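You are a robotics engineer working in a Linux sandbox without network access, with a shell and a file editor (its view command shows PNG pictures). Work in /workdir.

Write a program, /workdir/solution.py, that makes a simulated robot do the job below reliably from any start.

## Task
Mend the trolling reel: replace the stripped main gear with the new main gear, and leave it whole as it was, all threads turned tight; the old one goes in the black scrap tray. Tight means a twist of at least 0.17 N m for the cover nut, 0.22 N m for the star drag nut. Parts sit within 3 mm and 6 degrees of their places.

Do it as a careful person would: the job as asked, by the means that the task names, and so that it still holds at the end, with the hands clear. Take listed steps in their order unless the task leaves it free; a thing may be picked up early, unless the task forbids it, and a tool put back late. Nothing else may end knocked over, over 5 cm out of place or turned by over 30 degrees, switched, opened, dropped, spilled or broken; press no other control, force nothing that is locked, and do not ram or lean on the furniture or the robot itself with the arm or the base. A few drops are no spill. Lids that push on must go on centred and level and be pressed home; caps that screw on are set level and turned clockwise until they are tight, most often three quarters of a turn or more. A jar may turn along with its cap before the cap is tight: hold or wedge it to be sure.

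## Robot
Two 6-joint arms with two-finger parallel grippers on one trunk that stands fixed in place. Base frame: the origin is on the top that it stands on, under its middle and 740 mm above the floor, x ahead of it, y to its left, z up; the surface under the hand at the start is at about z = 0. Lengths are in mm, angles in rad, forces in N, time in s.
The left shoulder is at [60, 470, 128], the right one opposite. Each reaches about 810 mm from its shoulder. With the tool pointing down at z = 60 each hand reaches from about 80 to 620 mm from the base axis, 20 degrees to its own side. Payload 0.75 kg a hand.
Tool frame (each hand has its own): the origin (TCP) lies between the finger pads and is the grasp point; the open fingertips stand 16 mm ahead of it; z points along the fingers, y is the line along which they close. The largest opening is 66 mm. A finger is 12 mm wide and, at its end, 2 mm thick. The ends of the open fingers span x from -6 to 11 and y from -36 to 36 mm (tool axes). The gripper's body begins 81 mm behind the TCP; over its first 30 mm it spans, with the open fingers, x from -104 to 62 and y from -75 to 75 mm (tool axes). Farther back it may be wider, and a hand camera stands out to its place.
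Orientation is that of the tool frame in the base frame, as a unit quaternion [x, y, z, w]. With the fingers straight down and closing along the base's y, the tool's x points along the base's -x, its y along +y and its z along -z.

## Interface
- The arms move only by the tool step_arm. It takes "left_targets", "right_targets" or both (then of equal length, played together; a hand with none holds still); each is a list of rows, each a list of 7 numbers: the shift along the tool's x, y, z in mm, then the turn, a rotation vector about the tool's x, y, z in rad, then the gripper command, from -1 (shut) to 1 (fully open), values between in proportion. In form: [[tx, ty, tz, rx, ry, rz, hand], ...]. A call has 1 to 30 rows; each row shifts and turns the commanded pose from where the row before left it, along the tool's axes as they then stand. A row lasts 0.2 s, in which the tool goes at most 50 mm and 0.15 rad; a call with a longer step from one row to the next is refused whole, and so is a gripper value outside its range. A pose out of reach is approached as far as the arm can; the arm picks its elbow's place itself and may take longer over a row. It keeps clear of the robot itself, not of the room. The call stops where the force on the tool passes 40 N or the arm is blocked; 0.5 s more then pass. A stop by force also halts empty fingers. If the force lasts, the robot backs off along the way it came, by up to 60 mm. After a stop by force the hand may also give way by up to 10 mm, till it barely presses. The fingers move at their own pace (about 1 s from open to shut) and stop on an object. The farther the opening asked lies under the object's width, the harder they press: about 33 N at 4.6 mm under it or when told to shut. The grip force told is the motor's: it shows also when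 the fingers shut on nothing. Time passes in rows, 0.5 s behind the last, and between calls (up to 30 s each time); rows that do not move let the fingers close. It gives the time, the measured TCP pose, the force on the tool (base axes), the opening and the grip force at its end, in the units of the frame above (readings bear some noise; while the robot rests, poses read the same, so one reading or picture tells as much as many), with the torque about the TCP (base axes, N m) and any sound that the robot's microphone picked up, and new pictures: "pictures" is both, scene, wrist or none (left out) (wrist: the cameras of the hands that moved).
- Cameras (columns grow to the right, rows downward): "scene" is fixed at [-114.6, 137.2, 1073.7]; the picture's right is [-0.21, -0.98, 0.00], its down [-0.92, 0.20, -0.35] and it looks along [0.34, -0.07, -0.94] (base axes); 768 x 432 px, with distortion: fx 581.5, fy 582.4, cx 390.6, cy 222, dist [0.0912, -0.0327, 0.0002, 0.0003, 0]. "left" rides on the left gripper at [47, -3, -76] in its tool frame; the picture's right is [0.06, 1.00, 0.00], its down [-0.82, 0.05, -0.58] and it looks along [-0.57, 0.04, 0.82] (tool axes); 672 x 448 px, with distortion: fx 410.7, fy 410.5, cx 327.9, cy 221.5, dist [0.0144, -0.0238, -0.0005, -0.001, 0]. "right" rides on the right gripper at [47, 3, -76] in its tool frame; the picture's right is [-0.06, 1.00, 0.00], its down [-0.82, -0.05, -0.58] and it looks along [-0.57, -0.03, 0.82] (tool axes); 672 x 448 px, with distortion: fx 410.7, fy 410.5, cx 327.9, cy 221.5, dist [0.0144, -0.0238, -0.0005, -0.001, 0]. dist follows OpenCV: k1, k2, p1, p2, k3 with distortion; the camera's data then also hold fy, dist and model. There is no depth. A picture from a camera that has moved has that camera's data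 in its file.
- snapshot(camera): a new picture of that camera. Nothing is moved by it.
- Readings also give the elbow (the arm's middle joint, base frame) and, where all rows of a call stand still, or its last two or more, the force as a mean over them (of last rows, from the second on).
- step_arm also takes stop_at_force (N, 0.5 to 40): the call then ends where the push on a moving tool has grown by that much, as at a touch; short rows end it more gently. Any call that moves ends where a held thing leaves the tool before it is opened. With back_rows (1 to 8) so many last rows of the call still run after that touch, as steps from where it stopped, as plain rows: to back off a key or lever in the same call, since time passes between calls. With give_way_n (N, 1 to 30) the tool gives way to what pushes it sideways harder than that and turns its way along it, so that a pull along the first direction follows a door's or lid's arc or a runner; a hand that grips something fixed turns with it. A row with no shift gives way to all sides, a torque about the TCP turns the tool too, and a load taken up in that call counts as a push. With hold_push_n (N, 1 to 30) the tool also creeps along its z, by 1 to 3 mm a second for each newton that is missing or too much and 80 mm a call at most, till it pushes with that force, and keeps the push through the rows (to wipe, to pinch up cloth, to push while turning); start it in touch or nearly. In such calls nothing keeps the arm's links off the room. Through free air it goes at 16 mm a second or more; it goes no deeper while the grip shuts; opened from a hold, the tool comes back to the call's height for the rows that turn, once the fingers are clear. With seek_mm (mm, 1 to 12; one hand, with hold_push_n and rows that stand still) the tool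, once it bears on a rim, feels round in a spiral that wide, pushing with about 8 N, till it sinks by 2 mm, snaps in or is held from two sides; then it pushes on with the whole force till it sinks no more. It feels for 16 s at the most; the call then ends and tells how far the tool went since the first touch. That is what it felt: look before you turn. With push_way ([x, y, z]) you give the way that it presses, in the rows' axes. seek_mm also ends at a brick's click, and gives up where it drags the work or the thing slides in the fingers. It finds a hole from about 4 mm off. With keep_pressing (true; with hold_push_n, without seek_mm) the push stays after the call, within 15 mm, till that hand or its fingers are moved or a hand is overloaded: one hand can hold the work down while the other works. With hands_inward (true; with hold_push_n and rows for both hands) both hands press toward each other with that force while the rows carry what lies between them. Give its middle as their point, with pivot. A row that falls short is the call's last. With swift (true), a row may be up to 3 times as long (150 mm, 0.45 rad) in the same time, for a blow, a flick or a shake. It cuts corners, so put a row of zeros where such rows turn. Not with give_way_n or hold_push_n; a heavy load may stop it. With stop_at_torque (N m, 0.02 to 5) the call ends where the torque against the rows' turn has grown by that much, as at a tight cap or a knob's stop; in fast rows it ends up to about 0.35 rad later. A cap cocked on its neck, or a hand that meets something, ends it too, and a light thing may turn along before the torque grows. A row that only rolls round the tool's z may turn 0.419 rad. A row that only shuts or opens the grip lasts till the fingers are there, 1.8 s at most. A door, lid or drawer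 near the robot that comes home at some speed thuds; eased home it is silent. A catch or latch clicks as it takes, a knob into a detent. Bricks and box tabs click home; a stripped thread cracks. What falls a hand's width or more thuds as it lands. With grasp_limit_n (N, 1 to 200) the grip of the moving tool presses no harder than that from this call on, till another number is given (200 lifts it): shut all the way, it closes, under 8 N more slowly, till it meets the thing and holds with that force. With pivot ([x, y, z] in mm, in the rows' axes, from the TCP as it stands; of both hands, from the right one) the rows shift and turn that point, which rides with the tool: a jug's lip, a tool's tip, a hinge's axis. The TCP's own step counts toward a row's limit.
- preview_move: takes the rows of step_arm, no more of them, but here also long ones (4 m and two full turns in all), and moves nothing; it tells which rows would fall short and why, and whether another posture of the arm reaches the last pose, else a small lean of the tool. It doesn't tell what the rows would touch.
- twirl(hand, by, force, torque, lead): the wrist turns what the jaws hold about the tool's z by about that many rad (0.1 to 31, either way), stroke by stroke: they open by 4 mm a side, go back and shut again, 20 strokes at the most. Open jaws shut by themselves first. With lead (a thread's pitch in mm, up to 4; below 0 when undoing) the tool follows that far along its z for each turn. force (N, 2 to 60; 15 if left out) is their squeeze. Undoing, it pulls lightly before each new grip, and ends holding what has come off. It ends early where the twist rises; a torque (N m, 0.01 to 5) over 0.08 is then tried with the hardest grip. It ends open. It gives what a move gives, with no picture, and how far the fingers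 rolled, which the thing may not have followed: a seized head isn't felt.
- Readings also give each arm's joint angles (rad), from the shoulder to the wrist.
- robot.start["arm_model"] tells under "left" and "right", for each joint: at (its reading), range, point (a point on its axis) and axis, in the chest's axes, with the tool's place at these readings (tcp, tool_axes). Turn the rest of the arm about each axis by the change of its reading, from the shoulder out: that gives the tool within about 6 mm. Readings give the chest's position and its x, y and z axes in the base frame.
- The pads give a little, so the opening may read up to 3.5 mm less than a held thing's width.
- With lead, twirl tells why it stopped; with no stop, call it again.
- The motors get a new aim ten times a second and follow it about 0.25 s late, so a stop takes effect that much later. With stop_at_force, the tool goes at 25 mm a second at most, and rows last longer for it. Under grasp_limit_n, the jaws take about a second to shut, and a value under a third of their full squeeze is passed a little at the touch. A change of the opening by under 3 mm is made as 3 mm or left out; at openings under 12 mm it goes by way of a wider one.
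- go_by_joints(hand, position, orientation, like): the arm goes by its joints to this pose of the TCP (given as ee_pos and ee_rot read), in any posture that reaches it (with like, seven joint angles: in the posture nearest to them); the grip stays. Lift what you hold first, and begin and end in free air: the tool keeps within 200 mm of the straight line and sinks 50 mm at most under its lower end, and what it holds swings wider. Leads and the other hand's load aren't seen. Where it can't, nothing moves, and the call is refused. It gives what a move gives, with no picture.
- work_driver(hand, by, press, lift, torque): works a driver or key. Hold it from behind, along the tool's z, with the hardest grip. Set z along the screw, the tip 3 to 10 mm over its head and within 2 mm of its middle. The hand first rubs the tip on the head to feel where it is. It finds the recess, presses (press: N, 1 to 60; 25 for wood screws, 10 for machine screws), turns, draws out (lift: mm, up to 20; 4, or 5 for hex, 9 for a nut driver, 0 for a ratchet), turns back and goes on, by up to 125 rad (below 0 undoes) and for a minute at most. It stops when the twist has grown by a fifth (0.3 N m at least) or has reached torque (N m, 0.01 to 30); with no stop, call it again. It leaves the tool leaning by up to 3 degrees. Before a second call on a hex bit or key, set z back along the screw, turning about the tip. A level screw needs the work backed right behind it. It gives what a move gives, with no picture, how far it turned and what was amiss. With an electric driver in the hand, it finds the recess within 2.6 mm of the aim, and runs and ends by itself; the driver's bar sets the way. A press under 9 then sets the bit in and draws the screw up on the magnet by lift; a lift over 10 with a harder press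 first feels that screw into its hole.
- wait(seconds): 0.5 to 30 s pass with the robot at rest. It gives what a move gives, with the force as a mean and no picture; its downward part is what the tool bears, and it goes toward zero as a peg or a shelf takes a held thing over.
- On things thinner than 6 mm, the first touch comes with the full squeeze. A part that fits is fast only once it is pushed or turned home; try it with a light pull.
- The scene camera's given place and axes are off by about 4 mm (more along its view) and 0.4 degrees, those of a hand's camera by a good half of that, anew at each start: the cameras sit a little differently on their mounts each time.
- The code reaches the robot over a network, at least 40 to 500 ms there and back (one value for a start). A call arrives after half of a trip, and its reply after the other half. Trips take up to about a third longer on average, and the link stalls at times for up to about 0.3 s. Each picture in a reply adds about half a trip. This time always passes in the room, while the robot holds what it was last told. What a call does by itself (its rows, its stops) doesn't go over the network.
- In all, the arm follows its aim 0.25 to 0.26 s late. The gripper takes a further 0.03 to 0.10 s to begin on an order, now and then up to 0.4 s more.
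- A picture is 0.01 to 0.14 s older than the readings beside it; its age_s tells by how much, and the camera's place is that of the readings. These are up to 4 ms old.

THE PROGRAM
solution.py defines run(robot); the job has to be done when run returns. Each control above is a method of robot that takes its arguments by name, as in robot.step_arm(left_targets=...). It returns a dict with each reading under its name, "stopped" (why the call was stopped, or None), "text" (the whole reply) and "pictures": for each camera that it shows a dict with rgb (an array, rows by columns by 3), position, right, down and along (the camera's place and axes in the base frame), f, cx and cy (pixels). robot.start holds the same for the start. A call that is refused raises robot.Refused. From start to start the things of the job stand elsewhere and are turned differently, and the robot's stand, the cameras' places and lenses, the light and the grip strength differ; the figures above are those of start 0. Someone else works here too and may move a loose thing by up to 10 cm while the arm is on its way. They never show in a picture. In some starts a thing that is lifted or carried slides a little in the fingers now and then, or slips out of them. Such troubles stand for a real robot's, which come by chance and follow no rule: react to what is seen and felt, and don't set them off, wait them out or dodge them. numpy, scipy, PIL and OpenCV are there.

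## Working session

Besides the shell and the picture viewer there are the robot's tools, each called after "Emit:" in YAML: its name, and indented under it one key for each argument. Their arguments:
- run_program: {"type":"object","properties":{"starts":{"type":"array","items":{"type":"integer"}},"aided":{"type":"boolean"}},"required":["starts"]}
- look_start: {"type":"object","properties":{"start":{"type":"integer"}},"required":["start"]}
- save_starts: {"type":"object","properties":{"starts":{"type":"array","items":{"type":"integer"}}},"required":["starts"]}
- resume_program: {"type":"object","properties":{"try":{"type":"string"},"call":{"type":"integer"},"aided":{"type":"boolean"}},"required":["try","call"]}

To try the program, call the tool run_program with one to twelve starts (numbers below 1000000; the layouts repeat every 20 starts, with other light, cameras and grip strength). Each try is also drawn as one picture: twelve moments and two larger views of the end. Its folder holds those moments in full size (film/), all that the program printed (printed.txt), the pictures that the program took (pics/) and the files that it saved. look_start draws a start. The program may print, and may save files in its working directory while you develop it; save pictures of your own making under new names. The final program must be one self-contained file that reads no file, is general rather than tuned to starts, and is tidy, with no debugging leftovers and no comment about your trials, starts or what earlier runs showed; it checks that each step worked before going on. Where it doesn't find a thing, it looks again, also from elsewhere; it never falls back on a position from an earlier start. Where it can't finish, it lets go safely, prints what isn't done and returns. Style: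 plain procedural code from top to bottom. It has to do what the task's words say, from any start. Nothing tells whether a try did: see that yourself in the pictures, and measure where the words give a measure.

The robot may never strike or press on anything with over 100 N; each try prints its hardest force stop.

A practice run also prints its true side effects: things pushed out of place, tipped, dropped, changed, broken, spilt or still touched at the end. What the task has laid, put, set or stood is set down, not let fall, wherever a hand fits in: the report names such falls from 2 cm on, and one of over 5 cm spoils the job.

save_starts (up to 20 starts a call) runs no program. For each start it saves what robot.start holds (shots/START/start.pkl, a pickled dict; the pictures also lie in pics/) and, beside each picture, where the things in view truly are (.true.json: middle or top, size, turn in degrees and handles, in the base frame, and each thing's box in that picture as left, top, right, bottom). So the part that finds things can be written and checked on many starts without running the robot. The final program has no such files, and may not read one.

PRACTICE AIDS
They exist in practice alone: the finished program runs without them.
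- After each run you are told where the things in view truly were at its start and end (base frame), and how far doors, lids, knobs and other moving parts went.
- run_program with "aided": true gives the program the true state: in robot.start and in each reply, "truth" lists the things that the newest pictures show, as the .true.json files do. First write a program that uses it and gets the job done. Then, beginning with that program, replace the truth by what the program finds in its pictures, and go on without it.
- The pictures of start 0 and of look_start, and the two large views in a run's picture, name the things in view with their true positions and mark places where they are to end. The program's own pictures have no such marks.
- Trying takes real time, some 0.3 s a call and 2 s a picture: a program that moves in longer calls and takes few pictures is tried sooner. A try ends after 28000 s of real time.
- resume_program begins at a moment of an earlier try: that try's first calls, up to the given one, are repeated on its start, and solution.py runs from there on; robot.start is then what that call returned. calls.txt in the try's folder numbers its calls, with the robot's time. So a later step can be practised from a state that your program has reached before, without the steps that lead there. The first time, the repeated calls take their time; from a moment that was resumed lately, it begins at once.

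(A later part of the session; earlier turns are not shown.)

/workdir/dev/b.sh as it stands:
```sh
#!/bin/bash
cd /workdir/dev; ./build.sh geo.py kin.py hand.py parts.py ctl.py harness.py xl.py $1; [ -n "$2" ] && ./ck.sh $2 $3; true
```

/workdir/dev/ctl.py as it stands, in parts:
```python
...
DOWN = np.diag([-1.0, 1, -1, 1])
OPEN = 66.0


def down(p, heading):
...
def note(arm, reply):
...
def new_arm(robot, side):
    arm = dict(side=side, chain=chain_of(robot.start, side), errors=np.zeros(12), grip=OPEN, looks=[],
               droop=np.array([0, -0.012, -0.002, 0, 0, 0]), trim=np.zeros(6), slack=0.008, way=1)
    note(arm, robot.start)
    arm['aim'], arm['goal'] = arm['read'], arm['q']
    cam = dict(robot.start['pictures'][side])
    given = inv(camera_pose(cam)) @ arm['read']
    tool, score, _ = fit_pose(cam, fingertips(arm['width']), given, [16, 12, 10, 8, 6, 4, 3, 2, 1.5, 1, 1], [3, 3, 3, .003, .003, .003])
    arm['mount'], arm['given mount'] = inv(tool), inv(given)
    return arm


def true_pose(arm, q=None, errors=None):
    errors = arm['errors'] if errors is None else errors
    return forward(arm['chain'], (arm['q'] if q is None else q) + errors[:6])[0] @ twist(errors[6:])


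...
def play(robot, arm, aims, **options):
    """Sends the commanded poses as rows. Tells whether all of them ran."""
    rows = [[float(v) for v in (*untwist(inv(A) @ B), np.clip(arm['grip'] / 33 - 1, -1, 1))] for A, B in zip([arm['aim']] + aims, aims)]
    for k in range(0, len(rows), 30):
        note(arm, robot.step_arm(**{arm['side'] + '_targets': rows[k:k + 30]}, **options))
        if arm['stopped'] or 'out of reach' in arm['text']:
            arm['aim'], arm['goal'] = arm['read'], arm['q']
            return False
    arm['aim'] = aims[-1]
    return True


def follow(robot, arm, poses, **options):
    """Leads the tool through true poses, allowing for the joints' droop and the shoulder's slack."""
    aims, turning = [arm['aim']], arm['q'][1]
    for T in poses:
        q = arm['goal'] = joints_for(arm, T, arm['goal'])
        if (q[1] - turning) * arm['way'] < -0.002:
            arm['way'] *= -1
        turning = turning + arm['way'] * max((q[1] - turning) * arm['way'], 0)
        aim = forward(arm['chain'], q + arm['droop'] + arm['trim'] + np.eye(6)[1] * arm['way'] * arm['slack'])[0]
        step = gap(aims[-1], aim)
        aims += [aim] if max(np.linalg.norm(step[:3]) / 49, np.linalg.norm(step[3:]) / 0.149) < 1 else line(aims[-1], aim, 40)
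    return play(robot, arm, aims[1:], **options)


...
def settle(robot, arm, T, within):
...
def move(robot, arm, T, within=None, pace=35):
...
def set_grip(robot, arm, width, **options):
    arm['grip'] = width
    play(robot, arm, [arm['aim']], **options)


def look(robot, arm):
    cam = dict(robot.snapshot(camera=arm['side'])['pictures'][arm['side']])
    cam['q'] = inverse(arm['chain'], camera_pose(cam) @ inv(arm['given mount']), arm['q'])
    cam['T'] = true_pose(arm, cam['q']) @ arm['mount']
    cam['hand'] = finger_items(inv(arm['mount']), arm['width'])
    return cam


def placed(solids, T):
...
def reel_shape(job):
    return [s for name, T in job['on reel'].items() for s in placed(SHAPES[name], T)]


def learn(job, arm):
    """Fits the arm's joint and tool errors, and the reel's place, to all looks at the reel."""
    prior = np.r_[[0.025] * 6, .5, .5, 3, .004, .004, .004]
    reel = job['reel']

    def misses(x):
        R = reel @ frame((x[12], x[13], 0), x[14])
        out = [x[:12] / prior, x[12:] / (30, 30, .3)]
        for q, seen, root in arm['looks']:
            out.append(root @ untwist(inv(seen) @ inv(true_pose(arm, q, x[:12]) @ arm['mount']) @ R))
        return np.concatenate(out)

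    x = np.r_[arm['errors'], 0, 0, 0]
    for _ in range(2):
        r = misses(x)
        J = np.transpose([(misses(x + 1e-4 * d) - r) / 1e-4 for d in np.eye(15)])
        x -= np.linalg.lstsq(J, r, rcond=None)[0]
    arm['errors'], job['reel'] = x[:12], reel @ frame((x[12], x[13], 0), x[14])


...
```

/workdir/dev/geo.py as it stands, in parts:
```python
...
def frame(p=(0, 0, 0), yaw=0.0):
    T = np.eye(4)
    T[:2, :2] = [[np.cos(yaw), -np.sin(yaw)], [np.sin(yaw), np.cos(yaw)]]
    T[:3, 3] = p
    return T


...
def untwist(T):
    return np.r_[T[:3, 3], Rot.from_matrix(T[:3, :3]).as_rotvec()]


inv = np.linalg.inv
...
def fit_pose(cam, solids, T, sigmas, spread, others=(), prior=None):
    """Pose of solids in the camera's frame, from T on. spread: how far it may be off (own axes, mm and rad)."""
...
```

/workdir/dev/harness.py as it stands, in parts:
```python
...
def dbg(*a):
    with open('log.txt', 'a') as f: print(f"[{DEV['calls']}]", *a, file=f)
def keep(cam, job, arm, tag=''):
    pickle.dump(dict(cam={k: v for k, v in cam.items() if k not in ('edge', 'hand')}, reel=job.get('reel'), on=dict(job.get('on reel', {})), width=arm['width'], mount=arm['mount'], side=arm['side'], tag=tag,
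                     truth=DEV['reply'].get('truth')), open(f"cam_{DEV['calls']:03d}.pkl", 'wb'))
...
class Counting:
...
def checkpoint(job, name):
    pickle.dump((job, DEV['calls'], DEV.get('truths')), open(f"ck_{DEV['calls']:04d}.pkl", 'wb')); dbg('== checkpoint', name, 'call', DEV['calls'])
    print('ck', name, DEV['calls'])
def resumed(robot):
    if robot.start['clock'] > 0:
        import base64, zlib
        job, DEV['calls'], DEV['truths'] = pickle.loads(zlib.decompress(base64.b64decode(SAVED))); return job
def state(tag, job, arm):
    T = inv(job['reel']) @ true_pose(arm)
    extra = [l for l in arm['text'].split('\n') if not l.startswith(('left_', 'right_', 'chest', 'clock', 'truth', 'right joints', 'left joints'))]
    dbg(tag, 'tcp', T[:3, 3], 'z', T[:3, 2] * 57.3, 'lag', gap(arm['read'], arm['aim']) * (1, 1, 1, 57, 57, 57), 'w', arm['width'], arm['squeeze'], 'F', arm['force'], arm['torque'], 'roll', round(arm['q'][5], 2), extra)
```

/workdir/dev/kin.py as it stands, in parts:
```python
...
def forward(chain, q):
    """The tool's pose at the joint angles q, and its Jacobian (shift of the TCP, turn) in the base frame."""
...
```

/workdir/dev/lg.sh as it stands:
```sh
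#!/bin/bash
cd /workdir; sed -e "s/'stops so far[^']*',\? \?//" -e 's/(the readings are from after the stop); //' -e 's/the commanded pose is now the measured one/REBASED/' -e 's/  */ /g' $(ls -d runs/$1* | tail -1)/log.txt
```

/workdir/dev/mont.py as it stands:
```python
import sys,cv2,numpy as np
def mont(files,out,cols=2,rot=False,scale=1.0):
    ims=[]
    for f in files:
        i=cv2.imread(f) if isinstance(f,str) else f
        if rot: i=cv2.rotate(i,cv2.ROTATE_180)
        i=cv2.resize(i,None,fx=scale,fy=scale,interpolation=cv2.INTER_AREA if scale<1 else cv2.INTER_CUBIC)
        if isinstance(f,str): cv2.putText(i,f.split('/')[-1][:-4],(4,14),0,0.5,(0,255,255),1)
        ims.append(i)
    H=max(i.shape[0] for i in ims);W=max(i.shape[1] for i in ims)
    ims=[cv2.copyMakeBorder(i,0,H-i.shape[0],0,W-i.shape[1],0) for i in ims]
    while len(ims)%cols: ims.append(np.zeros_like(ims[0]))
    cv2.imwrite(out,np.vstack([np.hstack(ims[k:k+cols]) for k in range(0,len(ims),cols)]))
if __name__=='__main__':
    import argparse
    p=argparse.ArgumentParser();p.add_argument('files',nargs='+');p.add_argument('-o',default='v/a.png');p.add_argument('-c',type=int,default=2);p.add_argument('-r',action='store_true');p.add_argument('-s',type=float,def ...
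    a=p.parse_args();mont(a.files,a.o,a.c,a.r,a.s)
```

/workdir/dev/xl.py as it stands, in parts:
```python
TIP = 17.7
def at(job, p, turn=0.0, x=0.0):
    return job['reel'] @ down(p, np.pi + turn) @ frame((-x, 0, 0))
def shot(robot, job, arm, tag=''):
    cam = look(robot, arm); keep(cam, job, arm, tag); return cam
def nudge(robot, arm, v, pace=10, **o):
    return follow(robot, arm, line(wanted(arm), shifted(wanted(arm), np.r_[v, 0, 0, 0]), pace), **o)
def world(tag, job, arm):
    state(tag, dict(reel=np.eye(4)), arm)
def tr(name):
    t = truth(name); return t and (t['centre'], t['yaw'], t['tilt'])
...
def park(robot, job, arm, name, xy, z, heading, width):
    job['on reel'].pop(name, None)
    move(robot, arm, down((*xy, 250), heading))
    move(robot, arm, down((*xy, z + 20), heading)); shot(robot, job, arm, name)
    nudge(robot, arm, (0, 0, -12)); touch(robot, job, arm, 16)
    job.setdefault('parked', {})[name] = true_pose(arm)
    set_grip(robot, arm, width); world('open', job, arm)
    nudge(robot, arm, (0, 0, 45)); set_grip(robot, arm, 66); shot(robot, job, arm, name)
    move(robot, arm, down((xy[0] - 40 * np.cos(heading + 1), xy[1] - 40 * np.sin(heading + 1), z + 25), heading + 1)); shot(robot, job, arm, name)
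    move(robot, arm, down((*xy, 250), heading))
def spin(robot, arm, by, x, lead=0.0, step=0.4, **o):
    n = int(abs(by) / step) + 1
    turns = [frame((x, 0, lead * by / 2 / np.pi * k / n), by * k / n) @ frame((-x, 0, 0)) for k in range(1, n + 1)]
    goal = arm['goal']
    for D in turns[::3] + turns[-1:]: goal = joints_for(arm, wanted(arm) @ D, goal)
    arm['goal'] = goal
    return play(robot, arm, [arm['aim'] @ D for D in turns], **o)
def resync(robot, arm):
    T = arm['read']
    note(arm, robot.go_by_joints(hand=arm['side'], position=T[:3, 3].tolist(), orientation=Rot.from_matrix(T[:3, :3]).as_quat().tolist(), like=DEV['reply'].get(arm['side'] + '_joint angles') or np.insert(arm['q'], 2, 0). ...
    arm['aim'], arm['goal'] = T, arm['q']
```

```bash
cd /workdir/dev; ./lg.sh | cut -c1-190 | awk 'NR<28 || NR%4==0 || /\(\[|up|stop|heard/'; python3 vw.py -c 5 -s 0.5
```

```text
[273] touch 3 tcp [ 55.69 -258.9 22.65] z [ -0.24 0.17 -57.3 ] lag [-0.69 0.62 -0.15 0.44 -0.23 -0.07] w 37.1 33.3 F [ 0.4 -0.9 9.2] [-0.23 -0.02 -0.03] roll 0.03 []
[274] open tcp [ 54.71 -258.96 21.05] z [ -0.18 0.42 -57.3 ] lag [ 0.21 0.72 1.45 0.2 -0.15 -0.22] w 65.9 0.0 F [-1. 0.9 1.9] [-0.13 0.05 -0.04] roll 0.03 []
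[282] see 0.81 [ 0.52 -0.99 0.27 -0.16 -0.2 0.69] [ 0.47 -0.85 0.29 -0.15 -0.18 0.65]
[284] see 0.81 [ 0.64 -1.35 0.02 -0.1 0.12 0.82] [ 0.56 -1.13 0.05 -0.09 0.11 0.79]
[286] see 0.8 [ 0.79 -1.29 -0.19 0.09 0.31 0.58] [ 0.73 -1.18 -0.19 0.09 0.3 0.56]
[294] see 0.76 [ 0.4 -1.08 0.42 0.07 0.04 0.63] [ 0.29 -0.86 0.4 0.06 0.04 0.61]
[295] grip tcp [ -4.32 0.04 161.65] z [ -0.33 -0.34 -57.3 ] lag [ 0.2 1.88 6.73 0.93 -0.39 0.05] w 16.4 32.6 F [-2. -4.2 -0.1] [ 0.11 -0.06 -0.02] roll -0.99 []
[296] up tcp [ -2.24 -1.11 220.02] z [ 0.07 -0.12 -57.3 ] lag [ 0.58 0.33 9.76 0.71 -0.31 0.15] w 16.4 32.7 F [-4.1 -6.5 -3.4] [ 0.14 -0.15 -0.01] roll -0.98 []
[297] ([235.0, -42.0, 209.0], -54.0, 1) ([217.0, -16.0, 96.0], -54.0, 0)
[307] touch 5 tcp [ -29.14 -169.34 19.73] z [ 0.02 0.21 -57.3 ] lag [-1.32 1.06 -0.24 0.4 0.18 0.13] w 16.4 33.2 F [ 1.1 -1.5 11.1] [-0.21 -0.14 -0.04] roll 0.31 []
[308] open tcp [ -25.04 -169.34 18.59] z [ 0.5 0.2 -57.3] lag [-5.42 1.06 0.96 0.41 0.67 0.14] w 32.8 0.0 F [ 5. -2.1 13.5] [-0.17 0.14 0.05] roll 0.31 []
[316] see 0.81 [ 0.67 -1.06 0.33 -0.14 -0.2 0.45] [ 0.61 -0.95 0.35 -0.13 -0.18 0.42]
[318] see 0.82 [ 0.83 -1.82 0.22 0.1 0.02 0.32] [ 0.75 -1.43 0.29 0.11 0.02 0.31]
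[318] == checkpoint sleeve parked call 318
[326] grip tcp [-41.18 1.07 157.29] z [ 0.26 -0.38 -57.3 ] lag [-0.71 1.58 7.41 0.91 -0.3 -0.36] w 22.6 33.0 F [-0.5 -2.2 3.2] [0. 0.1 0.04] roll -0.03 []
[327] roll tcp [-42.01 -2.56 157.93] z [ 1.02 -1.15 -57.28] lag [-1.35 1.2 7.23 1.7 -0.35 0.53] w 22.6 33.2 F [0.9 0.2 1.2] [ 0.23 -0.17 -0.09] roll -1.81 []
[328] ([212.0, -8.0, 143.0], 48.0, 0) ([217.0, -16.0, 96.0], -54.0, 0)
[333] grip tcp [-41.76 1.85 162.03] z [ 0.36 -0.02 -57.3 ] lag [ 0.84 1.67 1.62 1.33 0.01 -0.4 ] w 22.6 33.0 F [-2.5 -6.3 0. ] [ 0.15 -0.11 0.03] roll -0.02 []
[334] roll tcp [-42.6 -3.61 162.08] z [ 0.71 -1.35 -57.28] lag [ 1.68 2.31 1.92 2.11 -0.74 0.57] w 22.6 32.7 F [1.4 4.9 4.3] [ 0.01 -0.01 -0.02] roll -1.8 []
[340] grip tcp [-41.48 1.52 160.09] z [ 0.13 -0.14 -57.3 ] lag [ 0.24 1.65 -3. 1.19 -0.27 -0.21] w 22.6 33.2 F [-0.7 -1.1 -0.3] [ 0.11 -0.02 -0.01] roll -0.02 []
[341] roll tcp [-42.12 -3.09 160.29] z [ 0.7 -1.2 -57.28] lag [ 0.27 1.99 -2.8 1.97 -0.66 0.28] w 22.6 33.1 F [0. 3.7 0.9] [ 0.28 -0.05 -0.03] roll -1.8 []
[353] grip tcp [-39.99 -0.22 163.09] z [ 0.37 -0.6 -57.3 ] lag [ -1.37 3.15 -11.47 0.87 -0.17 -0.14] w 22.6 32.6 F [0.1 0.5 2.3] [-0.06 -0.04 0.02] roll -0.02 []
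[354] roll tcp [-40.83 -1.45 163.48] z [ 0.61 -1.13 -57.29] lag [ -4.03 1.39 -11.42 1.09 -0.32 0.77] w 22.6 33.1 F [3.2 7.1 0.6] [ 0.18 -0.14 -0.01] roll -1.8 []
[366] grip tcp [-39.5 -0.57 166.9 ] z [ 0.5 -0.71 -57.29] lag [-3.07 3.71 -4.99 2.18 -0.43 -0.08] w 22.6 33.3 F [ 4.3 11.9 1.5] [-0.3 -0.04 0.01] roll -0.03 []
[367] roll tcp [-40.28 -0.51 167.38] z [ 0.5 -0.91 -57.29] lag [-6.81 1.21 -5.1 2.02 -0.44 0.89] w 22.6 33.2 F [ 4.8 13.4 -8.9] [ 0.11 -0.18 -0.02] roll -1.81 []
[368] ([211.0, -8.0, 144.0], 98.0, 0) ([217.0, -16.0, 96.0], -54.0, 0)
[380] grip tcp [-39.09 -1.58 170.58] z [ 0.62 -1.05 -57.29] lag [ -3.3 5.04 -10.81 2.15 -0.68 0.12] w 22.6 33.3 F [0.7 1. 0.1] [ 0.01 -0.09 0. ] roll -0.02 []
[381] roll tcp [-39.59 -1.1 170.91] z [ 0.86 -1.18 -57.28] lag [ -7.54 2.54 -10.72 2.15 -0.5 1.05] w 22.6 33.0 F [ 5.4 14.4 -7.7] [ 0.05 -0.14 -0.03] roll -1.81 []
[394] roll tcp [-39.89 -1.99 176.9 ] z [ 0.62 -0.83 -57.29] lag [0. 0. 0. 0. 0. 0.] w 0.0 25.6 F [3.4 7. 1.1] [-0.23 0.03 0.05] roll -0.03 ['stopped in row 1 (right hand): the held thing lef
[407] roll tcp [-26.79 11.98 170.12] z [ -0.06 0.53 -57.3 ] lag [0. 0. 0. 0. 0. 0.] w 22.6 32.6 F [ 0.7 -0.9 8.6] [-0.04 0.01 0.04] roll -0.18 ['stopped in row 3 (right hand): the arm was bl
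[408] up tcp [-33.49 16.8 194.42] z [ -1.14 -1.46 -57.27] lag [0. 0. 0. 0. 0. 0.] w 0.0 23.6 F [3.1 6.9 2.5] [-0.24 -0.02 -0.06] roll -0.19 ['stopped in row 12 (right hand): the held thing l
[409] ([226.0, -5.0, 144.0], -132.0, 0) ([235.0, -10.0, 96.0], -31.0, 0)
[410] == checkpoint nut up call 410
```

```bash
cd /workdir/dev; python3 - <<'E'
s=open('ctl.py').read()
a=s.index('def learn(')
new='''def learn(job, arm, q, seen, H, moved):
    """Kalman step on the arm's joint and tool errors and the reel's place, from the reel's top seen in the camera's frame."""
    def miss(x):
        R = job['reel'] @ frame(x[12:15], x[15]) @ REEL_TOP
        return untwist(inv(seen) @ inv(true_pose(arm, q, x[:12]) @ arm['mount']) @ R)

    P = arm['doubt'] + np.diag(np.r_[np.zeros(12), moved, moved, min(moved, 0.7), moved / 80] ** 2)
    x = np.r_[arm['errors'], 0, 0, 0, 0]
    r = miss(x)
    J = np.transpose([(miss(x + 1e-4 * d) - r) / 1e-4 for d in np.eye(16)])
    K = P @ J.T @ inv(J @ P @ J.T + inv(H) + np.diag(np.square([.3, .3, .3, .003, .003, .003])))
    x -= K @ r
    arm['doubt'] = P - K @ J @ P
    arm['errors'], job['reel'] = x[:12], job['reel'] @ frame(x[12:15], x[15])


def see_reel(robot, job, arm, sigmas=(8, 8, 6, 6, 4, 3, 3, 2, 2, 1.5, 1.5), held=(), moved=1.5):
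    cam = look(robot, arm)
    guess = inv(cam['T']) @ job['reel'] @ REEL_TOP
    seen, score, H = fit_pose(cam, placed(reel_shape(job), inv(REEL_TOP)), guess, sigmas, [8, 8, 8, .05, .05, .05], cam['hand'] + list(held))
    if score > 0.55:
        learn(job, arm, cam['q'], seen, H, moved)
    cam['T'] = true_pose(arm, cam['q']) @ arm['mount']
    cam['reel'] = seen @ inv(REEL_TOP)
    after = untwist(inv(inv(cam['T']) @ job['reel'] @ REEL_TOP) @ seen)
    dbg('see', round(score, 2), untwist(inv(guess) @ seen) * (1, 1, 1, 57, 57, 57), after * (1, 1, 1, 57, 57, 57))
    keep(cam, job, arm)
    return cam
'''
s=s[:a]+new
s=s.replace("OPEN = 66.0\n","OPEN = 66.0\nREEL_TOP = frame((0, 0, 150))\n")
s=s.replace("grip=OPEN, looks=[],","grip=OPEN,\n               doubt=np.diag(np.r_[[0.025] * 6, .5, .5, 2, .004, .004, .004, 10, 10, 1, .1] ** 2),")
s=s.replace('''    arm['aim'] = aims[-1]
    return True
''','''    arm['aim'] = aims[-1].copy()
    if 'hold_push_n' in options:
        push = np.linalg.solve(forward(arm['chain'], arm['q'])[1], np.r_[arm['read'][:3, :3] @ options.get('push_way', (0, 0, 1)), 0, 0, 0])
        arm['way'], arm['goal'] = np.sign(push[1]), arm['q']
        arm['aim'][2, 3] = command(arm, arm['q'])[2, 3] + 2 * (arm['read'][:3, :3] @ options.get('push_way', (0, 0, 1)))[2]
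    return True


def command(arm, q):
    return forward(arm['chain'], q + arm['droop'] + arm['trim'] + np.eye(6)[1] * arm['way'] * arm['slack'])[0]
''')
s=s.replace("aim = forward(arm['chain'], q + arm['droop'] + arm['trim'] + np.eye(6)[1] * arm['way'] * arm['slack'])[0]\n","aim = command(arm, q)\n")
open('ctl.py','w').write(s)
s=open('xl.py').read()
s=s.replace("    set_grip(robot, arm, width); world('open'","    nudge(robot, arm, (0, 0, 3)); set_grip(robot, arm, width); world('open'")
open('xl.py','w').write(s)
E
cat > x10.py <<'E'
def run(robot):
    robot = Counting(robot); job = resumed(robot); arm = job['right']
    arm['doubt'] = np.diag(np.r_[[0.004] * 6, .3, .3, 1, .002, .002, .002, 2, 2, 1, .02] ** 2)
    see_reel(robot, job, arm)
    set_grip(robot, arm, 34)
    for k in range(34):
        z = 145 + TIP + 0.36 * k
        T = at(job, (-40, 0, z), -np.pi / 2 + 0.9 + np.pi / 2 - 1.8, 2.5)
        if k == 0: move(robot, arm, at(job, (-40, 0, 215), -.9, 2.5)); move(robot, arm, T, within=1.2, pace=15)
        else: settle(robot, arm, T, 1.8)
        set_grip(robot, arm, 0); state('grip', job, arm); z0 = arm['read'][2, 3]
        spin(robot, arm, -1.8, 2.5, 1.25, stop_at_torque=0.6, **(dict(hold_push_n=2, push_way=[0, 0, -1]) if k >= 8 else {})); state('roll', job, arm)
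        if k % 4 == 0: shot(robot, job, arm); dbg(k, tr('cover nut'), tr('trolling reel'))
        if arm['read'][2, 3] > z0 + 4: break
        set_grip(robot, arm, 32); spin(robot, arm, 1.8, 2.5)
    else: return
    nudge(robot, arm, (0, 0, 55), 5); state('up', job, arm); shot(robot, job, arm); dbg(k, tr('cover nut'), tr('trolling reel'))
    resync(robot, arm)
    checkpoint(job, 'nut up')
    park(robot, job, arm, 'nut', (-80, -190), 15 + TIP, np.pi / 2, 36)
    for p, turn in (((-20, -45, 200), -1.4), ((-40, 0, 215), -np.pi / 2), ((0, 0, 215), 0)):
        move(robot, arm, at(job, p, turn)); see_reel(robot, job, arm)
    checkpoint(job, 'nut parked')
E
./b.sh x10.py 016 318
```

```text
(no output)
```

Emit:
resume_program:
  try: "016_start0"
  call: 318
  aided: true

```text
start 0: the program ran to its end; ended at 817 s after 248 calls; force stops 0; side effects: none; picture: runs/017_start0/film.png
truly, at the start (base frame, mm): trolling reel middle [218.0, -14.0, 96.0], turned -55.0 degrees; new main gear middle [213.0, 205.0, 13.0], turned -97.0 degrees; side cover middle [219.0, -16.0, 117.0], turned -55.0 degrees; reel crank middle [236.0, -38.0, 187.0], turned -55.0 degrees; cover nut middle [213.0, -6.0, 142.0], turned -55.0 degrees; star drag nut middle [236.0, -38.0, 164.0], turned -55.0 degrees; crank cap middle [236.0, -38.0, 189.0], turned -55.0 degrees; black scrap tray top [200.0, -279.0, 4.0], turned -89.0 degrees; gear change leaflet middle [523.0, -143.0, 133.0], turned -87.0 degrees; black scrap tray middle [200.0, -279.0, 15.0], turned -89.0 degrees; decoy motor middle [530.0, 340.0, 27.0], turned 102.0 degrees; white spares tray middle [213.0, 205.0, 8.0], turned -97.0 degrees
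truly, at the end (base frame, mm): trolling reel middle [214.0, -19.0, 96.0], turned -54.0 degrees; new main gear middle [213.0, 205.0, 13.0], turned -97.0 degrees; side cover middle [216.0, -22.0, 117.0], turned -54.0 degrees; spacer sleeve middle [-35.0, -172.0, 8.0], turned -89.0 degrees; reel crank middle [-46.0, -272.0, 18.0], turned -88.0 degrees; cover nut middle [208.0, -11.0, 148.0], turned 38.0 degrees; star drag nut middle [62.0, -259.0, 6.0], turned -152.0 degrees; crank cap middle [18.0, -188.0, 9.0], turned -99.0 degrees; black scrap tray top [200.0, -279.0, 4.0], turned -89.0 degrees; black scrap tray middle [200.0, -279.0, 15.0], turned -89.0 degrees; white spares tray middle [213.0, 205.0, 8.0], turned -97.0 degrees; gear change leaflet middle [523.0, -143.0, 133.0], turned -87.0 degrees; decoy motor middle [530.0, 340.0, 27.0], turned 102.0 degrees
ck nut up 540
ck nut parked 566
```

```bash
cd /workdir/dev; ./lg.sh | cut -c1-150 | awk 'NR<5 || NR%5==0 || /\(\[|up|stop|heard|see|touch|open/'; python3 vw.py -c 4 -s 0.6
```

```text
[319] see 0.82 [ 0.73 -0.98 -0.03 0.09 0.08 0.41] [ 0.02 -0.02 -0.02 0.05 0.03 0.01]
[325] grip tcp [-41.57 1.97 161.84] z [ -0.16 0.03 -57.3 ] lag [-1.54 -0.2 17.5 1.89 -0.68 -0.12] w 22.6 33.1 F [ 5.1 11.7 1.2] [-0.19 0.26 0.02] roll
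[326] roll tcp [-42.26 -1.31 161.86] z [ 0.01 -0.1 -57.3 ] lag [-2.58 -0.71 17.83 1.84 -0.55 0.67] w 22.6 32.9 F [ 5.3 13.3 0.8] [-0.38 0.11 -0.02] ro
[327] 0 ([212.0, -8.0, 143.0], 48.0, 0) ([217.0, -16.0, 96.0], -54.0, 0)
[331] grip tcp [-41.49 1.92 161.86] z [ 0.07 -0.19 -57.3 ] lag [ 0.84 1.58 7.64 1.03 -0.32 -0.3 ] w 22.6 33.1 F [-1.8 -6. 0.2] [ 0.17 -0.19 -0.01] rol
[340] roll tcp [-41.81 -0.53 161.45] z [ 0.24 -0.56 -57.3 ] lag [-1.08 0.87 9.15 1.12 -0.38 0.67] w 22.6 32.9 F [3.2 9.1 5.4] [-0.36 0.14 -0.03] roll 
[345] 4 ([212.0, -8.0, 144.0], 97.0, 0) ([217.0, -16.0, 96.0], -54.0, 0)
[350] roll tcp [-41.92 -0.69 164.35] z [ 0.15 -0.49 -57.3 ] lag [-0.79 2.29 7.71 1.14 -0.34 0.63] w 22.6 33.1 F [2.6 7.9 7.8] [-0.36 0.16 -0.03] roll 
[361] grip tcp [-40.99 1.56 165.13] z [ -0.04 -0.31 -57.3 ] lag [ 0.99 3.54 7.59 1.15 -0.44 -0.23] w 22.6 33.3 F [-3.6 -7.6 0.5] [ 0.23 -0.12 0.03] ro
[363] 8 ([212.0, -8.0, 145.0], 147.0, 0) ([217.0, -16.0, 96.0], -54.0, 0)
[374] grip tcp [-41.3 1.67 168.76] z [ -0.04 0.04 -57.3 ] lag [-1.7 5.82 0.81 0.61 -0.18 -0.36] w 22.2 33.0 F [-1.4 -4.2 2.4] [ 0.15 -0.05 -0.01] roll
[388] roll tcp [-42.4 -0.83 167.47] z [ 0.52 -0.92 -57.29] lag [-3.75 6.6 15.02 1.54 -0.54 0.7 ] w 22.6 32.9 F [-0.2 0.8 -1.7] [ 0.44 -0.12 -0.04] rol
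[389] 12 ([212.0, -8.0, 146.0], -164.0, 0) ([217.0, -16.0, 96.0], -54.0, 0)
[407] roll tcp [-43.1 -4.59 167.66] z [ 0.87 -1.61 -57.27] lag [-0.36 8.82 5.02 3.4 -1.21 0.18] w 22.6 32.9 F [ 0.6 3.2 -0.7] [ 0.22 -0.15 -0.08] roll
[432] 16 ([208.0, -12.0, 147.0], -122.0, 0) ([214.0, -20.0, 96.0], -54.0, 0)
[467] grip tcp [-36.35 -2.29 179.02] z [ 1.25 -1.54 -57.27] lag [ -7. 9.8 -29.32 0.86 -0.22 0.24] w 0.0 25.9 F [-3.4 -8.2 -1.5] [ 0.23 -0.05 -0.01] ro
[480] roll tcp [-38.3 -3.51 179.99] z [ 1.01 -1.51 -57.27] lag [0. 0. 0. 0. 0. 0.] w 0.0 25.6 F [0.2 2.4 1.6] [-0.23 0.01 0. ] roll -1.69 ['stopped in
[481] 20 ([208.0, -12.0, 148.0], 78.0, 0) ([214.0, -20.0, 96.0], -53.0, 0)
[488] grip tcp [-43.3 0.77 172.15] z [ -0.17 0.15 -57.3 ] lag [ 2.52 0.3 7.53 1.04 -0.31 -0.11] w 22.2 32.9 F [2. 7.8 0. ] [-0.17 0.17 0.01] roll -0.0
[500] roll tcp [-44.06 -7.32 176.24] z [ 0.7 -1.62 -57.27] lag [ 4.38 1.64 -12.86 1.84 -0.73 0.32] w 22.2 33.1 F [-0.3 6. 1.3] [-0.12 0.18 -0.02] roll
[513] 24 ([208.0, -11.0, 148.0], 38.0, 0) ([214.0, -19.0, 96.0], -54.0, 0)
[525] roll tcp [-41.44 -2.61 184.27] z [ 0.54 -0.93 -57.29] lag [ -4.28 2.15 -13.93 1.15 -0.3 0.79] w 0.0 26.1 F [3.2 8.2 0.6] [-0.16 0.09 0.03] roll 
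[538] up tcp [-42.4 -4.13 253.76] z [ 0.4 -0.68 -57.29] lag [ -4.96 5.25 -22.07 -0.19 0.14 0.33] w 0.0 25.5 F [ -3.5 -11.4 -5.7] [ 0.18 -0.13 -0.01] r
[539] 26 ([208.0, -11.0, 148.0], 38.0, 0) ([214.0, -19.0, 96.0], -54.0, 0)
[540] == checkpoint nut up call 540
[552] touch 7 tcp [ -79.92 -190.51 26.54] z [ -0.31 0.35 -57.3 ] lag [-0.86 2.01 1.43 0.2 -0.02 0.03] w 0.0 25.6 F [-0.6 0.3 3. ] [-0.16 -0.16 0.03] r
[554] open tcp [ -78.68 -191.38 26.37] z [ 0.02 0.03 -57.3 ] lag [-2.11 2.85 4.63 0.52 0.31 0.04] w 35.9 0.1 F [-0.2 0. 0.3] [ 0.1 -0.01 0.05] roll 0.
[562] see 0.8 [ 2.4 -4.46 0.12 0.03 0.33 0.96] [ 0.12 -0.16 0.02 0.01 0.19 0.04]
[564] see 0.84 [-0.12 -0.38 -0.14 -0.17 0.26 -0.48] [ 0.03 0.02 -0.05 -0.16 0.19 -0.1 ]
[566] see 0.83 [ 0.24 -0.43 -1.07 0.41 0.28 0.11] [ 0.03 -0.04 -0.29 0.21 0.21 0.03]
```

```bash
cd /workdir/dev; python3 - <<'E'
s=open('ctl.py').read()
a=s.index("    if 'hold_push_n' in options:"); b=s.index('def command(')
s=s[:a]+'''    return True


def anchor(robot, arm):
    """Takes the strain out of the arm and makes the commanded pose known again."""
    arm['way'], arm['goal'], arm['trim'] = 0, arm['q'], np.zeros(6)
    T = arm['aim'] = command(arm, arm['q'])
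    note(arm, robot.go_by_joints(hand=arm['side'], position=T[:3, 3].tolist(), orientation=Rot.from_matrix(T[:3, :3]).as_quat().tolist(),
                                 like=np.insert(arm['q'], 2, 0).tolist()))


'''+s[b:]
s=s.replace('''        if (q[1] - turning) * arm['way'] < -0.002:
            arm['way'] *= -1
''','''        if abs(q[1] - turning) > 0.002:
            arm['way'] = np.sign(q[1] - turning)
''')
open('ctl.py','w').write(s)
s=open('xl.py').read()
s=s.replace("lead=0.0, step=0.4, **o)","lead=0.0, step=0.4, rest=0, **o)").replace("for D in turns], **o)","for D in turns + turns[-1:] * rest], **o)")
open('xl.py','w').write(s)
s=open('x10.py').read()
s=s.replace("dict(hold_push_n=2, push_way=[0, 0, -1]) if k >= 8","dict(hold_push_n=2, push_way=[0, 0, -1], rest=5) if k >= 16")
s=s.replace("        if arm['read'][2, 3] > z0 + 4: break\n","        if k >= 16: anchor(robot, arm); state('anchored', job, arm)\n        if arm['read'][2, 3] > z0 + 4: break\n")
s=s.replace("    resync(robot, arm)\n","")
open('x10.py','w').write(s)
E
./b.sh x10.py 016 318
```

```text
(no output)
```

Emit:
resume_program:
  try: "016_start0"
  call: 318
  aided: true

```text
start 0: the program ran to its end; ended at 685 s after 139 calls; force stops 0; side effects: none; picture: runs/018_start0/film.png
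truly, at the start (base frame, mm): trolling reel middle [218.0, -14.0, 96.0], turned -55.0 degrees; new main gear middle [213.0, 205.0, 13.0], turned -97.0 degrees; side cover middle [219.0, -16.0, 117.0], turned -55.0 degrees; reel crank middle [236.0, -38.0, 187.0], turned -55.0 degrees; cover nut middle [213.0, -6.0, 142.0], turned -55.0 degrees; star drag nut middle [236.0, -38.0, 164.0], turned -55.0 degrees; crank cap middle [236.0, -38.0, 189.0], turned -55.0 degrees; black scrap tray top [200.0, -279.0, 4.0], turned -89.0 degrees; gear change leaflet middle [523.0, -143.0, 133.0], turned -87.0 degrees; black scrap tray middle [200.0, -279.0, 15.0], turned -89.0 degrees; decoy motor middle [530.0, 340.0, 27.0], turned 102.0 degrees; white spares tray middle [213.0, 205.0, 8.0], turned -97.0 degrees
truly, at the end (base frame, mm): trolling reel middle [217.0, -17.0, 96.0], turned -54.0 degrees; new main gear middle [213.0, 205.0, 13.0], turned -97.0 degrees; side cover middle [218.0, -19.0, 117.0], turned -54.0 degrees; spacer sleeve middle [-35.0, -172.0, 8.0], turned -89.0 degrees; reel crank middle [-46.0, -272.0, 18.0], turned -88.0 degrees; star drag nut middle [62.0, -259.0, 6.0], turned -152.0 degrees; crank cap middle [18.0, -188.0, 9.0], turned -99.0 degrees; black scrap tray top [200.0, -279.0, 4.0], turned -89.0 degrees; black scrap tray middle [200.0, -279.0, 15.0], turned -89.0 degrees; white spares tray middle [213.0, 205.0, 8.0], turned -97.0 degrees; gear change leaflet middle [523.0, -143.0, 133.0], turned -87.0 degrees; decoy motor middle [530.0, 340.0, 27.0], turned 102.0 degrees
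ck nut up 434
ck nut parked 457
```

```bash
cd /workdir/dev; ./lg.sh | cut -c1-150 | tail -38; python3 vw.py -c 4 -s 0.6
```

```text
[379] grip tcp [-41.05 1.26 167.75] z [ -0.06 -0.07 -57.3 ] lag [ 0.07 4.55 6.36 1.02 -0.39 -0.25] w 22.6 33.1 F [-2.1 -7.1 -0.7] [ 0.16 -0.11 0.02] r
[380] roll tcp [-41.9 -0.7 167.95] z [ 0.02 -0.25 -57.3 ] lag [-1.99 3.18 6.55 0.92 -0.34 0.59] w 22.6 32.7 F [3.4 9.3 8.1] [-0.36 0.14 -0.01] roll -1
[381] 12 ([212.0, -8.0, 146.0], -164.0, 0) ([217.0, -16.0, 96.0], -54.0, 0)
[385] grip tcp [-41.37 1.84 167.53] z [ -0.05 -0.3 -57.3 ] lag [-0.87 5.16 6.32 1.21 -0.58 -0.47] w 22.6 33.2 F [-3.2 -9.5 0.4] [ 0.26 -0.07 0.02] rol
[386] roll tcp [-42.18 -0.74 167.97] z [ 0.39 -0.53 -57.3 ] lag [-2.43 4.19 6.3 1.44 -0.38 0.5 ] w 22.6 32.6 F [2.5 7. 8.7] [-0.36 0.17 -0.05] roll -1
[389] grip tcp [-41.46 1.91 166.97] z [ 0.06 0.05 -57.3 ] lag [-0.86 5.05 7.27 1.1 -0.23 -0.55] w 22.6 32.9 F [-3.5 -7.4 0.4] [ 0.23 -0.13 0.03] roll 
[390] roll tcp [-42.35 -0.99 166.94] z [ 0.25 -0.71 -57.3 ] lag [-2.12 4.17 7.66 1.43 -0.6 0.39] w 22.6 33.0 F [1.8 7.4 7.1] [-0.24 0.04 0.02] roll -1
[393] grip tcp [-40.96 1.56 167.55] z [ -0.05 -0.07 -57.3 ] lag [-0.85 5.63 7.03 1.08 -0.39 -0.46] w 22.6 33.3 F [-3.1 -7.8 -0.8] [ 0.19 -0.07 -0.03] 
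[394] roll tcp [-42.03 -0.36 167.87] z [ 0.39 -0.53 -57.3 ] lag [-2.8 4.06 7.12 1.44 -0.38 0.5 ] w 22.6 32.7 F [1.8 4.5 5.2] [ 0.19 -0.12 -0.03] roll 
[398] grip tcp [-41.18 1.59 168.75] z [ -0.05 -0.07 -57.3 ] lag [-1.86 6.13 6.26 1.04 -0.4 -0.09] w 22.6 33.1 F [-2.5 -6. 0. ] [ 0.2 -0.06 0. ] roll -
[399] roll tcp [-41.7 -0.6 168.85] z [ 0.35 -0.79 -57.29] lag [-3.91 5.14 6.55 1.5 -0.6 0.37] w 22.6 32.9 F [ 1.4 4.4 -1.4] [ 0.11 0.06 -0.06] roll -1
[400] 16 ([212.0, -8.0, 147.0], -115.0, 0) ([217.0, -16.0, 96.0], -54.0, 0)
[401] anchored tcp [-41.75 -0.68 168.85] z [ 0.35 -0.79 -57.29] lag [-0.04 -0.39 9.31 1.08 -0.37 -0. ] w 22.6 32.7 F [0.8 1.6 0.2] [ 0.19 -0.14 -0.02]
[405] grip tcp [-41.46 1.91 165.46] z [ 0.06 -0.07 -57.3 ] lag [ 0.55 0.71 11.18 1.48 -0.62 -0.03] w 22.6 33.1 F [1.1 3.9 0.7] [-0.09 -0.05 -0.07] rol
[406] roll tcp [-42.31 -1.26 165.49] z [ 0.58 -0.67 -57.29] lag [-0.48 -0. 11.54 1.98 -0.67 0.62] w 22.6 33.1 F [ 3.8 11.2 -3.2] [-0.06 0.06 -0.02] ro
[407] anchored tcp [-42.37 -1.34 165.49] z [ 0.58 -0.67 -57.29] lag [-0.01 -0.33 9.31 1.08 -0.37 0. ] w 22.6 32.9 F [0.6 0.8 0.2] [ 0.1 -0.05 -0.03] r
[411] grip tcp [-40.71 0.9 167.48] z [ 0.3 -0.3 -57.3] lag [ 0.65 1.99 12.6 1.9 -0.4 -0.03] w 22.6 33.0 F [-0.8 -4.6 0.4] [-0.03 -0.05 -0.04] roll -0.
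[412] roll tcp [-41.36 -0.48 168.06] z [ 0.45 -0.87 -57.29] lag [-1.97 0.38 12.36 2.07 -0.63 0.39] w 22.6 32.9 F [ -1.1 -2. -12.3] [ 0.4 -0.13 -0.05] 
[413] anchored tcp [-41.36 -0.48 168.06] z [ 0.45 -0.87 -57.29] lag [-0.13 -0.38 9.31 1.08 -0.37 0. ] w 22.6 32.9 F [2.3 8.3 5.5] [-0.27 0.02 -0.02] r
[416] grip tcp [-40.59 0.69 170.35] z [ 0.31 -0.64 -57.3 ] lag [ 2.62 1.4 6.95 1.12 -0.43 -0.33] w 22.6 32.5 F [-3.1 -6.8 0.5] [ 0.18 -0.12 0.03] roll
[417] roll tcp [-41.51 -0.85 170.68] z [ 0.8 -1.14 -57.28] lag [ 0.28 -0.29 7.07 1.54 -0.4 0.33] w 22.6 33.2 F [-1.1 -0.1 -3.6] [ 0.22 -0.18 -0.07] ro
[418] anchored tcp [-41.51 -0.85 170.68] z [ 0.8 -1.14 -57.28] lag [-0.15 -0.43 9.31 1.08 -0.37 0. ] w 22.6 33.0 F [-1. -1.5 -0.9] [ 0.22 -0.09 0.02] 
[421] grip tcp [-41.21 1.37 172.77] z [ 0.53 -0.86 -57.29] lag [ 2.02 0.33 7.12 0.98 -0.46 -0.26] w 22.6 32.9 F [-2.5 -7.7 0.1] [ 0.14 -0.11 0. ] roll
[422] roll tcp [-41.92 -1.41 172.99] z [ 1.09 -1.5 -57.27] lag [ 0.57 -0.44 7.36 1.53 -0.51 0.33] w 22.6 33.5 F [2.7 6.1 1.6] [-0.13 0.05 -0.06] roll 
[423] 20 ([211.0, -9.0, 148.0], -64.0, 0) ([217.0, -17.0, 96.0], -54.0, 0)
[424] anchored tcp [-41.92 -1.41 172.99] z [ 1.09 -1.5 -57.27] lag [-0.16 -0.48 9.3 1.08 -0.37 0. ] w 22.6 33.0 F [2.1 1.1 0. ] [ 0.08 -0.06 0. ] roll
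[430] grip tcp [-41.35 1.71 170.45] z [ -0.05 0.04 -57.3 ] lag [ 0.41 1.27 10.02 1.34 -0.3 0.15] w 22.6 33.1 F [-0.7 -2.6 0. ] [-0.03 -0.04 0. ] roll 
[431] roll tcp [-42.11 -2.75 177.15] z [ 0.47 -1.03 -57.29] lag [ 0.39 1.34 3.69 2.08 -0.71 0.1 ] w 22.6 33.5 F [-1.1 -2.2 -3.5] [ 0.19 -0.12 -0.04] r
[432] anchored tcp [-42.09 -2.89 177.15] z [ 0.47 -1.03 -57.29] lag [-0.09 -0.45 9.28 1.08 -0.37 -0. ] w 22.6 33.4 F [-0.4 -0.4 -0.2] [ 0.13 -0.11 0. 
[433] up tcp [-40.96 -3.82 229.54] z [ 0.65 -1.52 -57.28] lag [-0. 0.9 7.53 1.02 -0.51 0.16] w 22.6 33.0 F [ -3.7 -10.2 -4.9] [ 0.16 -0.12 0. ] roll -
[434] 21 ([210.0, -11.0, 207.0], 39.0, 1) ([217.0, -17.0, 96.0], -54.0, 0)
[434] == checkpoint nut up call 434
[443] touch 4 tcp [ -81.07 -190.18 34.65] z [ -0.27 0.23 -57.3 ] lag [ 0.37 1.66 -0.67 0.34 0. 0.07] w 22.6 33.0 F [0.1 0.4 9.5] [-0.22 -0.25 0.04] ro
[445] open tcp [ -80.39 -190.06 34.58] z [ -0.11 0.39 -57.3 ] lag [-0.37 1.51 2.43 0.17 0.18 -0.07] w 35.5 0.0 F [-0.4 1.8 -0.3] [ 0.13 0.11 -0.02] ro
[453] see 0.78 [ 0.73 -1.05 0.28 -0.03 -0.02 0.15] [ 0.03 -0.04 0.05 -0.02 -0.01 -0. ]
[455] see 0.84 [-0.14 -0.19 -0.21 -0.04 0.03 -0.37] [ 0. 0. -0.04 -0.04 0.02 -0.03]
[457] see 0.83 [ 0.51 -0.66 -1.01 0.35 0.59 0.14] [ 0.06 -0.04 -0.38 0.18 0.43 0.03]
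[457] == checkpoint nut parked call 457
```

```bash
cd /workdir/dev; python3 vw.py 016:297 016:316 018:423 018:434 018:450 018:453 018:455 018:457 -c 4 -s 0.6 2>&1 | tail -1; ls ../runs/018*/cam*
```

```text
../runs/018_start0/cam_319.pkl
../runs/018_start0/cam_327.pkl
../runs/018_start0/cam_345.pkl
../runs/018_start0/cam_364.pkl
../runs/018_start0/cam_381.pkl
../runs/018_start0/cam_400.pkl
../runs/018_start0/cam_423.pkl
../runs/018_start0/cam_434.pkl
../runs/018_start0/cam_437.pkl
../runs/018_start0/cam_448.pkl
../runs/018_start0/cam_450.pkl
../runs/018_start0/cam_453.pkl
../runs/018_start0/cam_455.pkl
../runs/018_start0/cam_457.pkl
```

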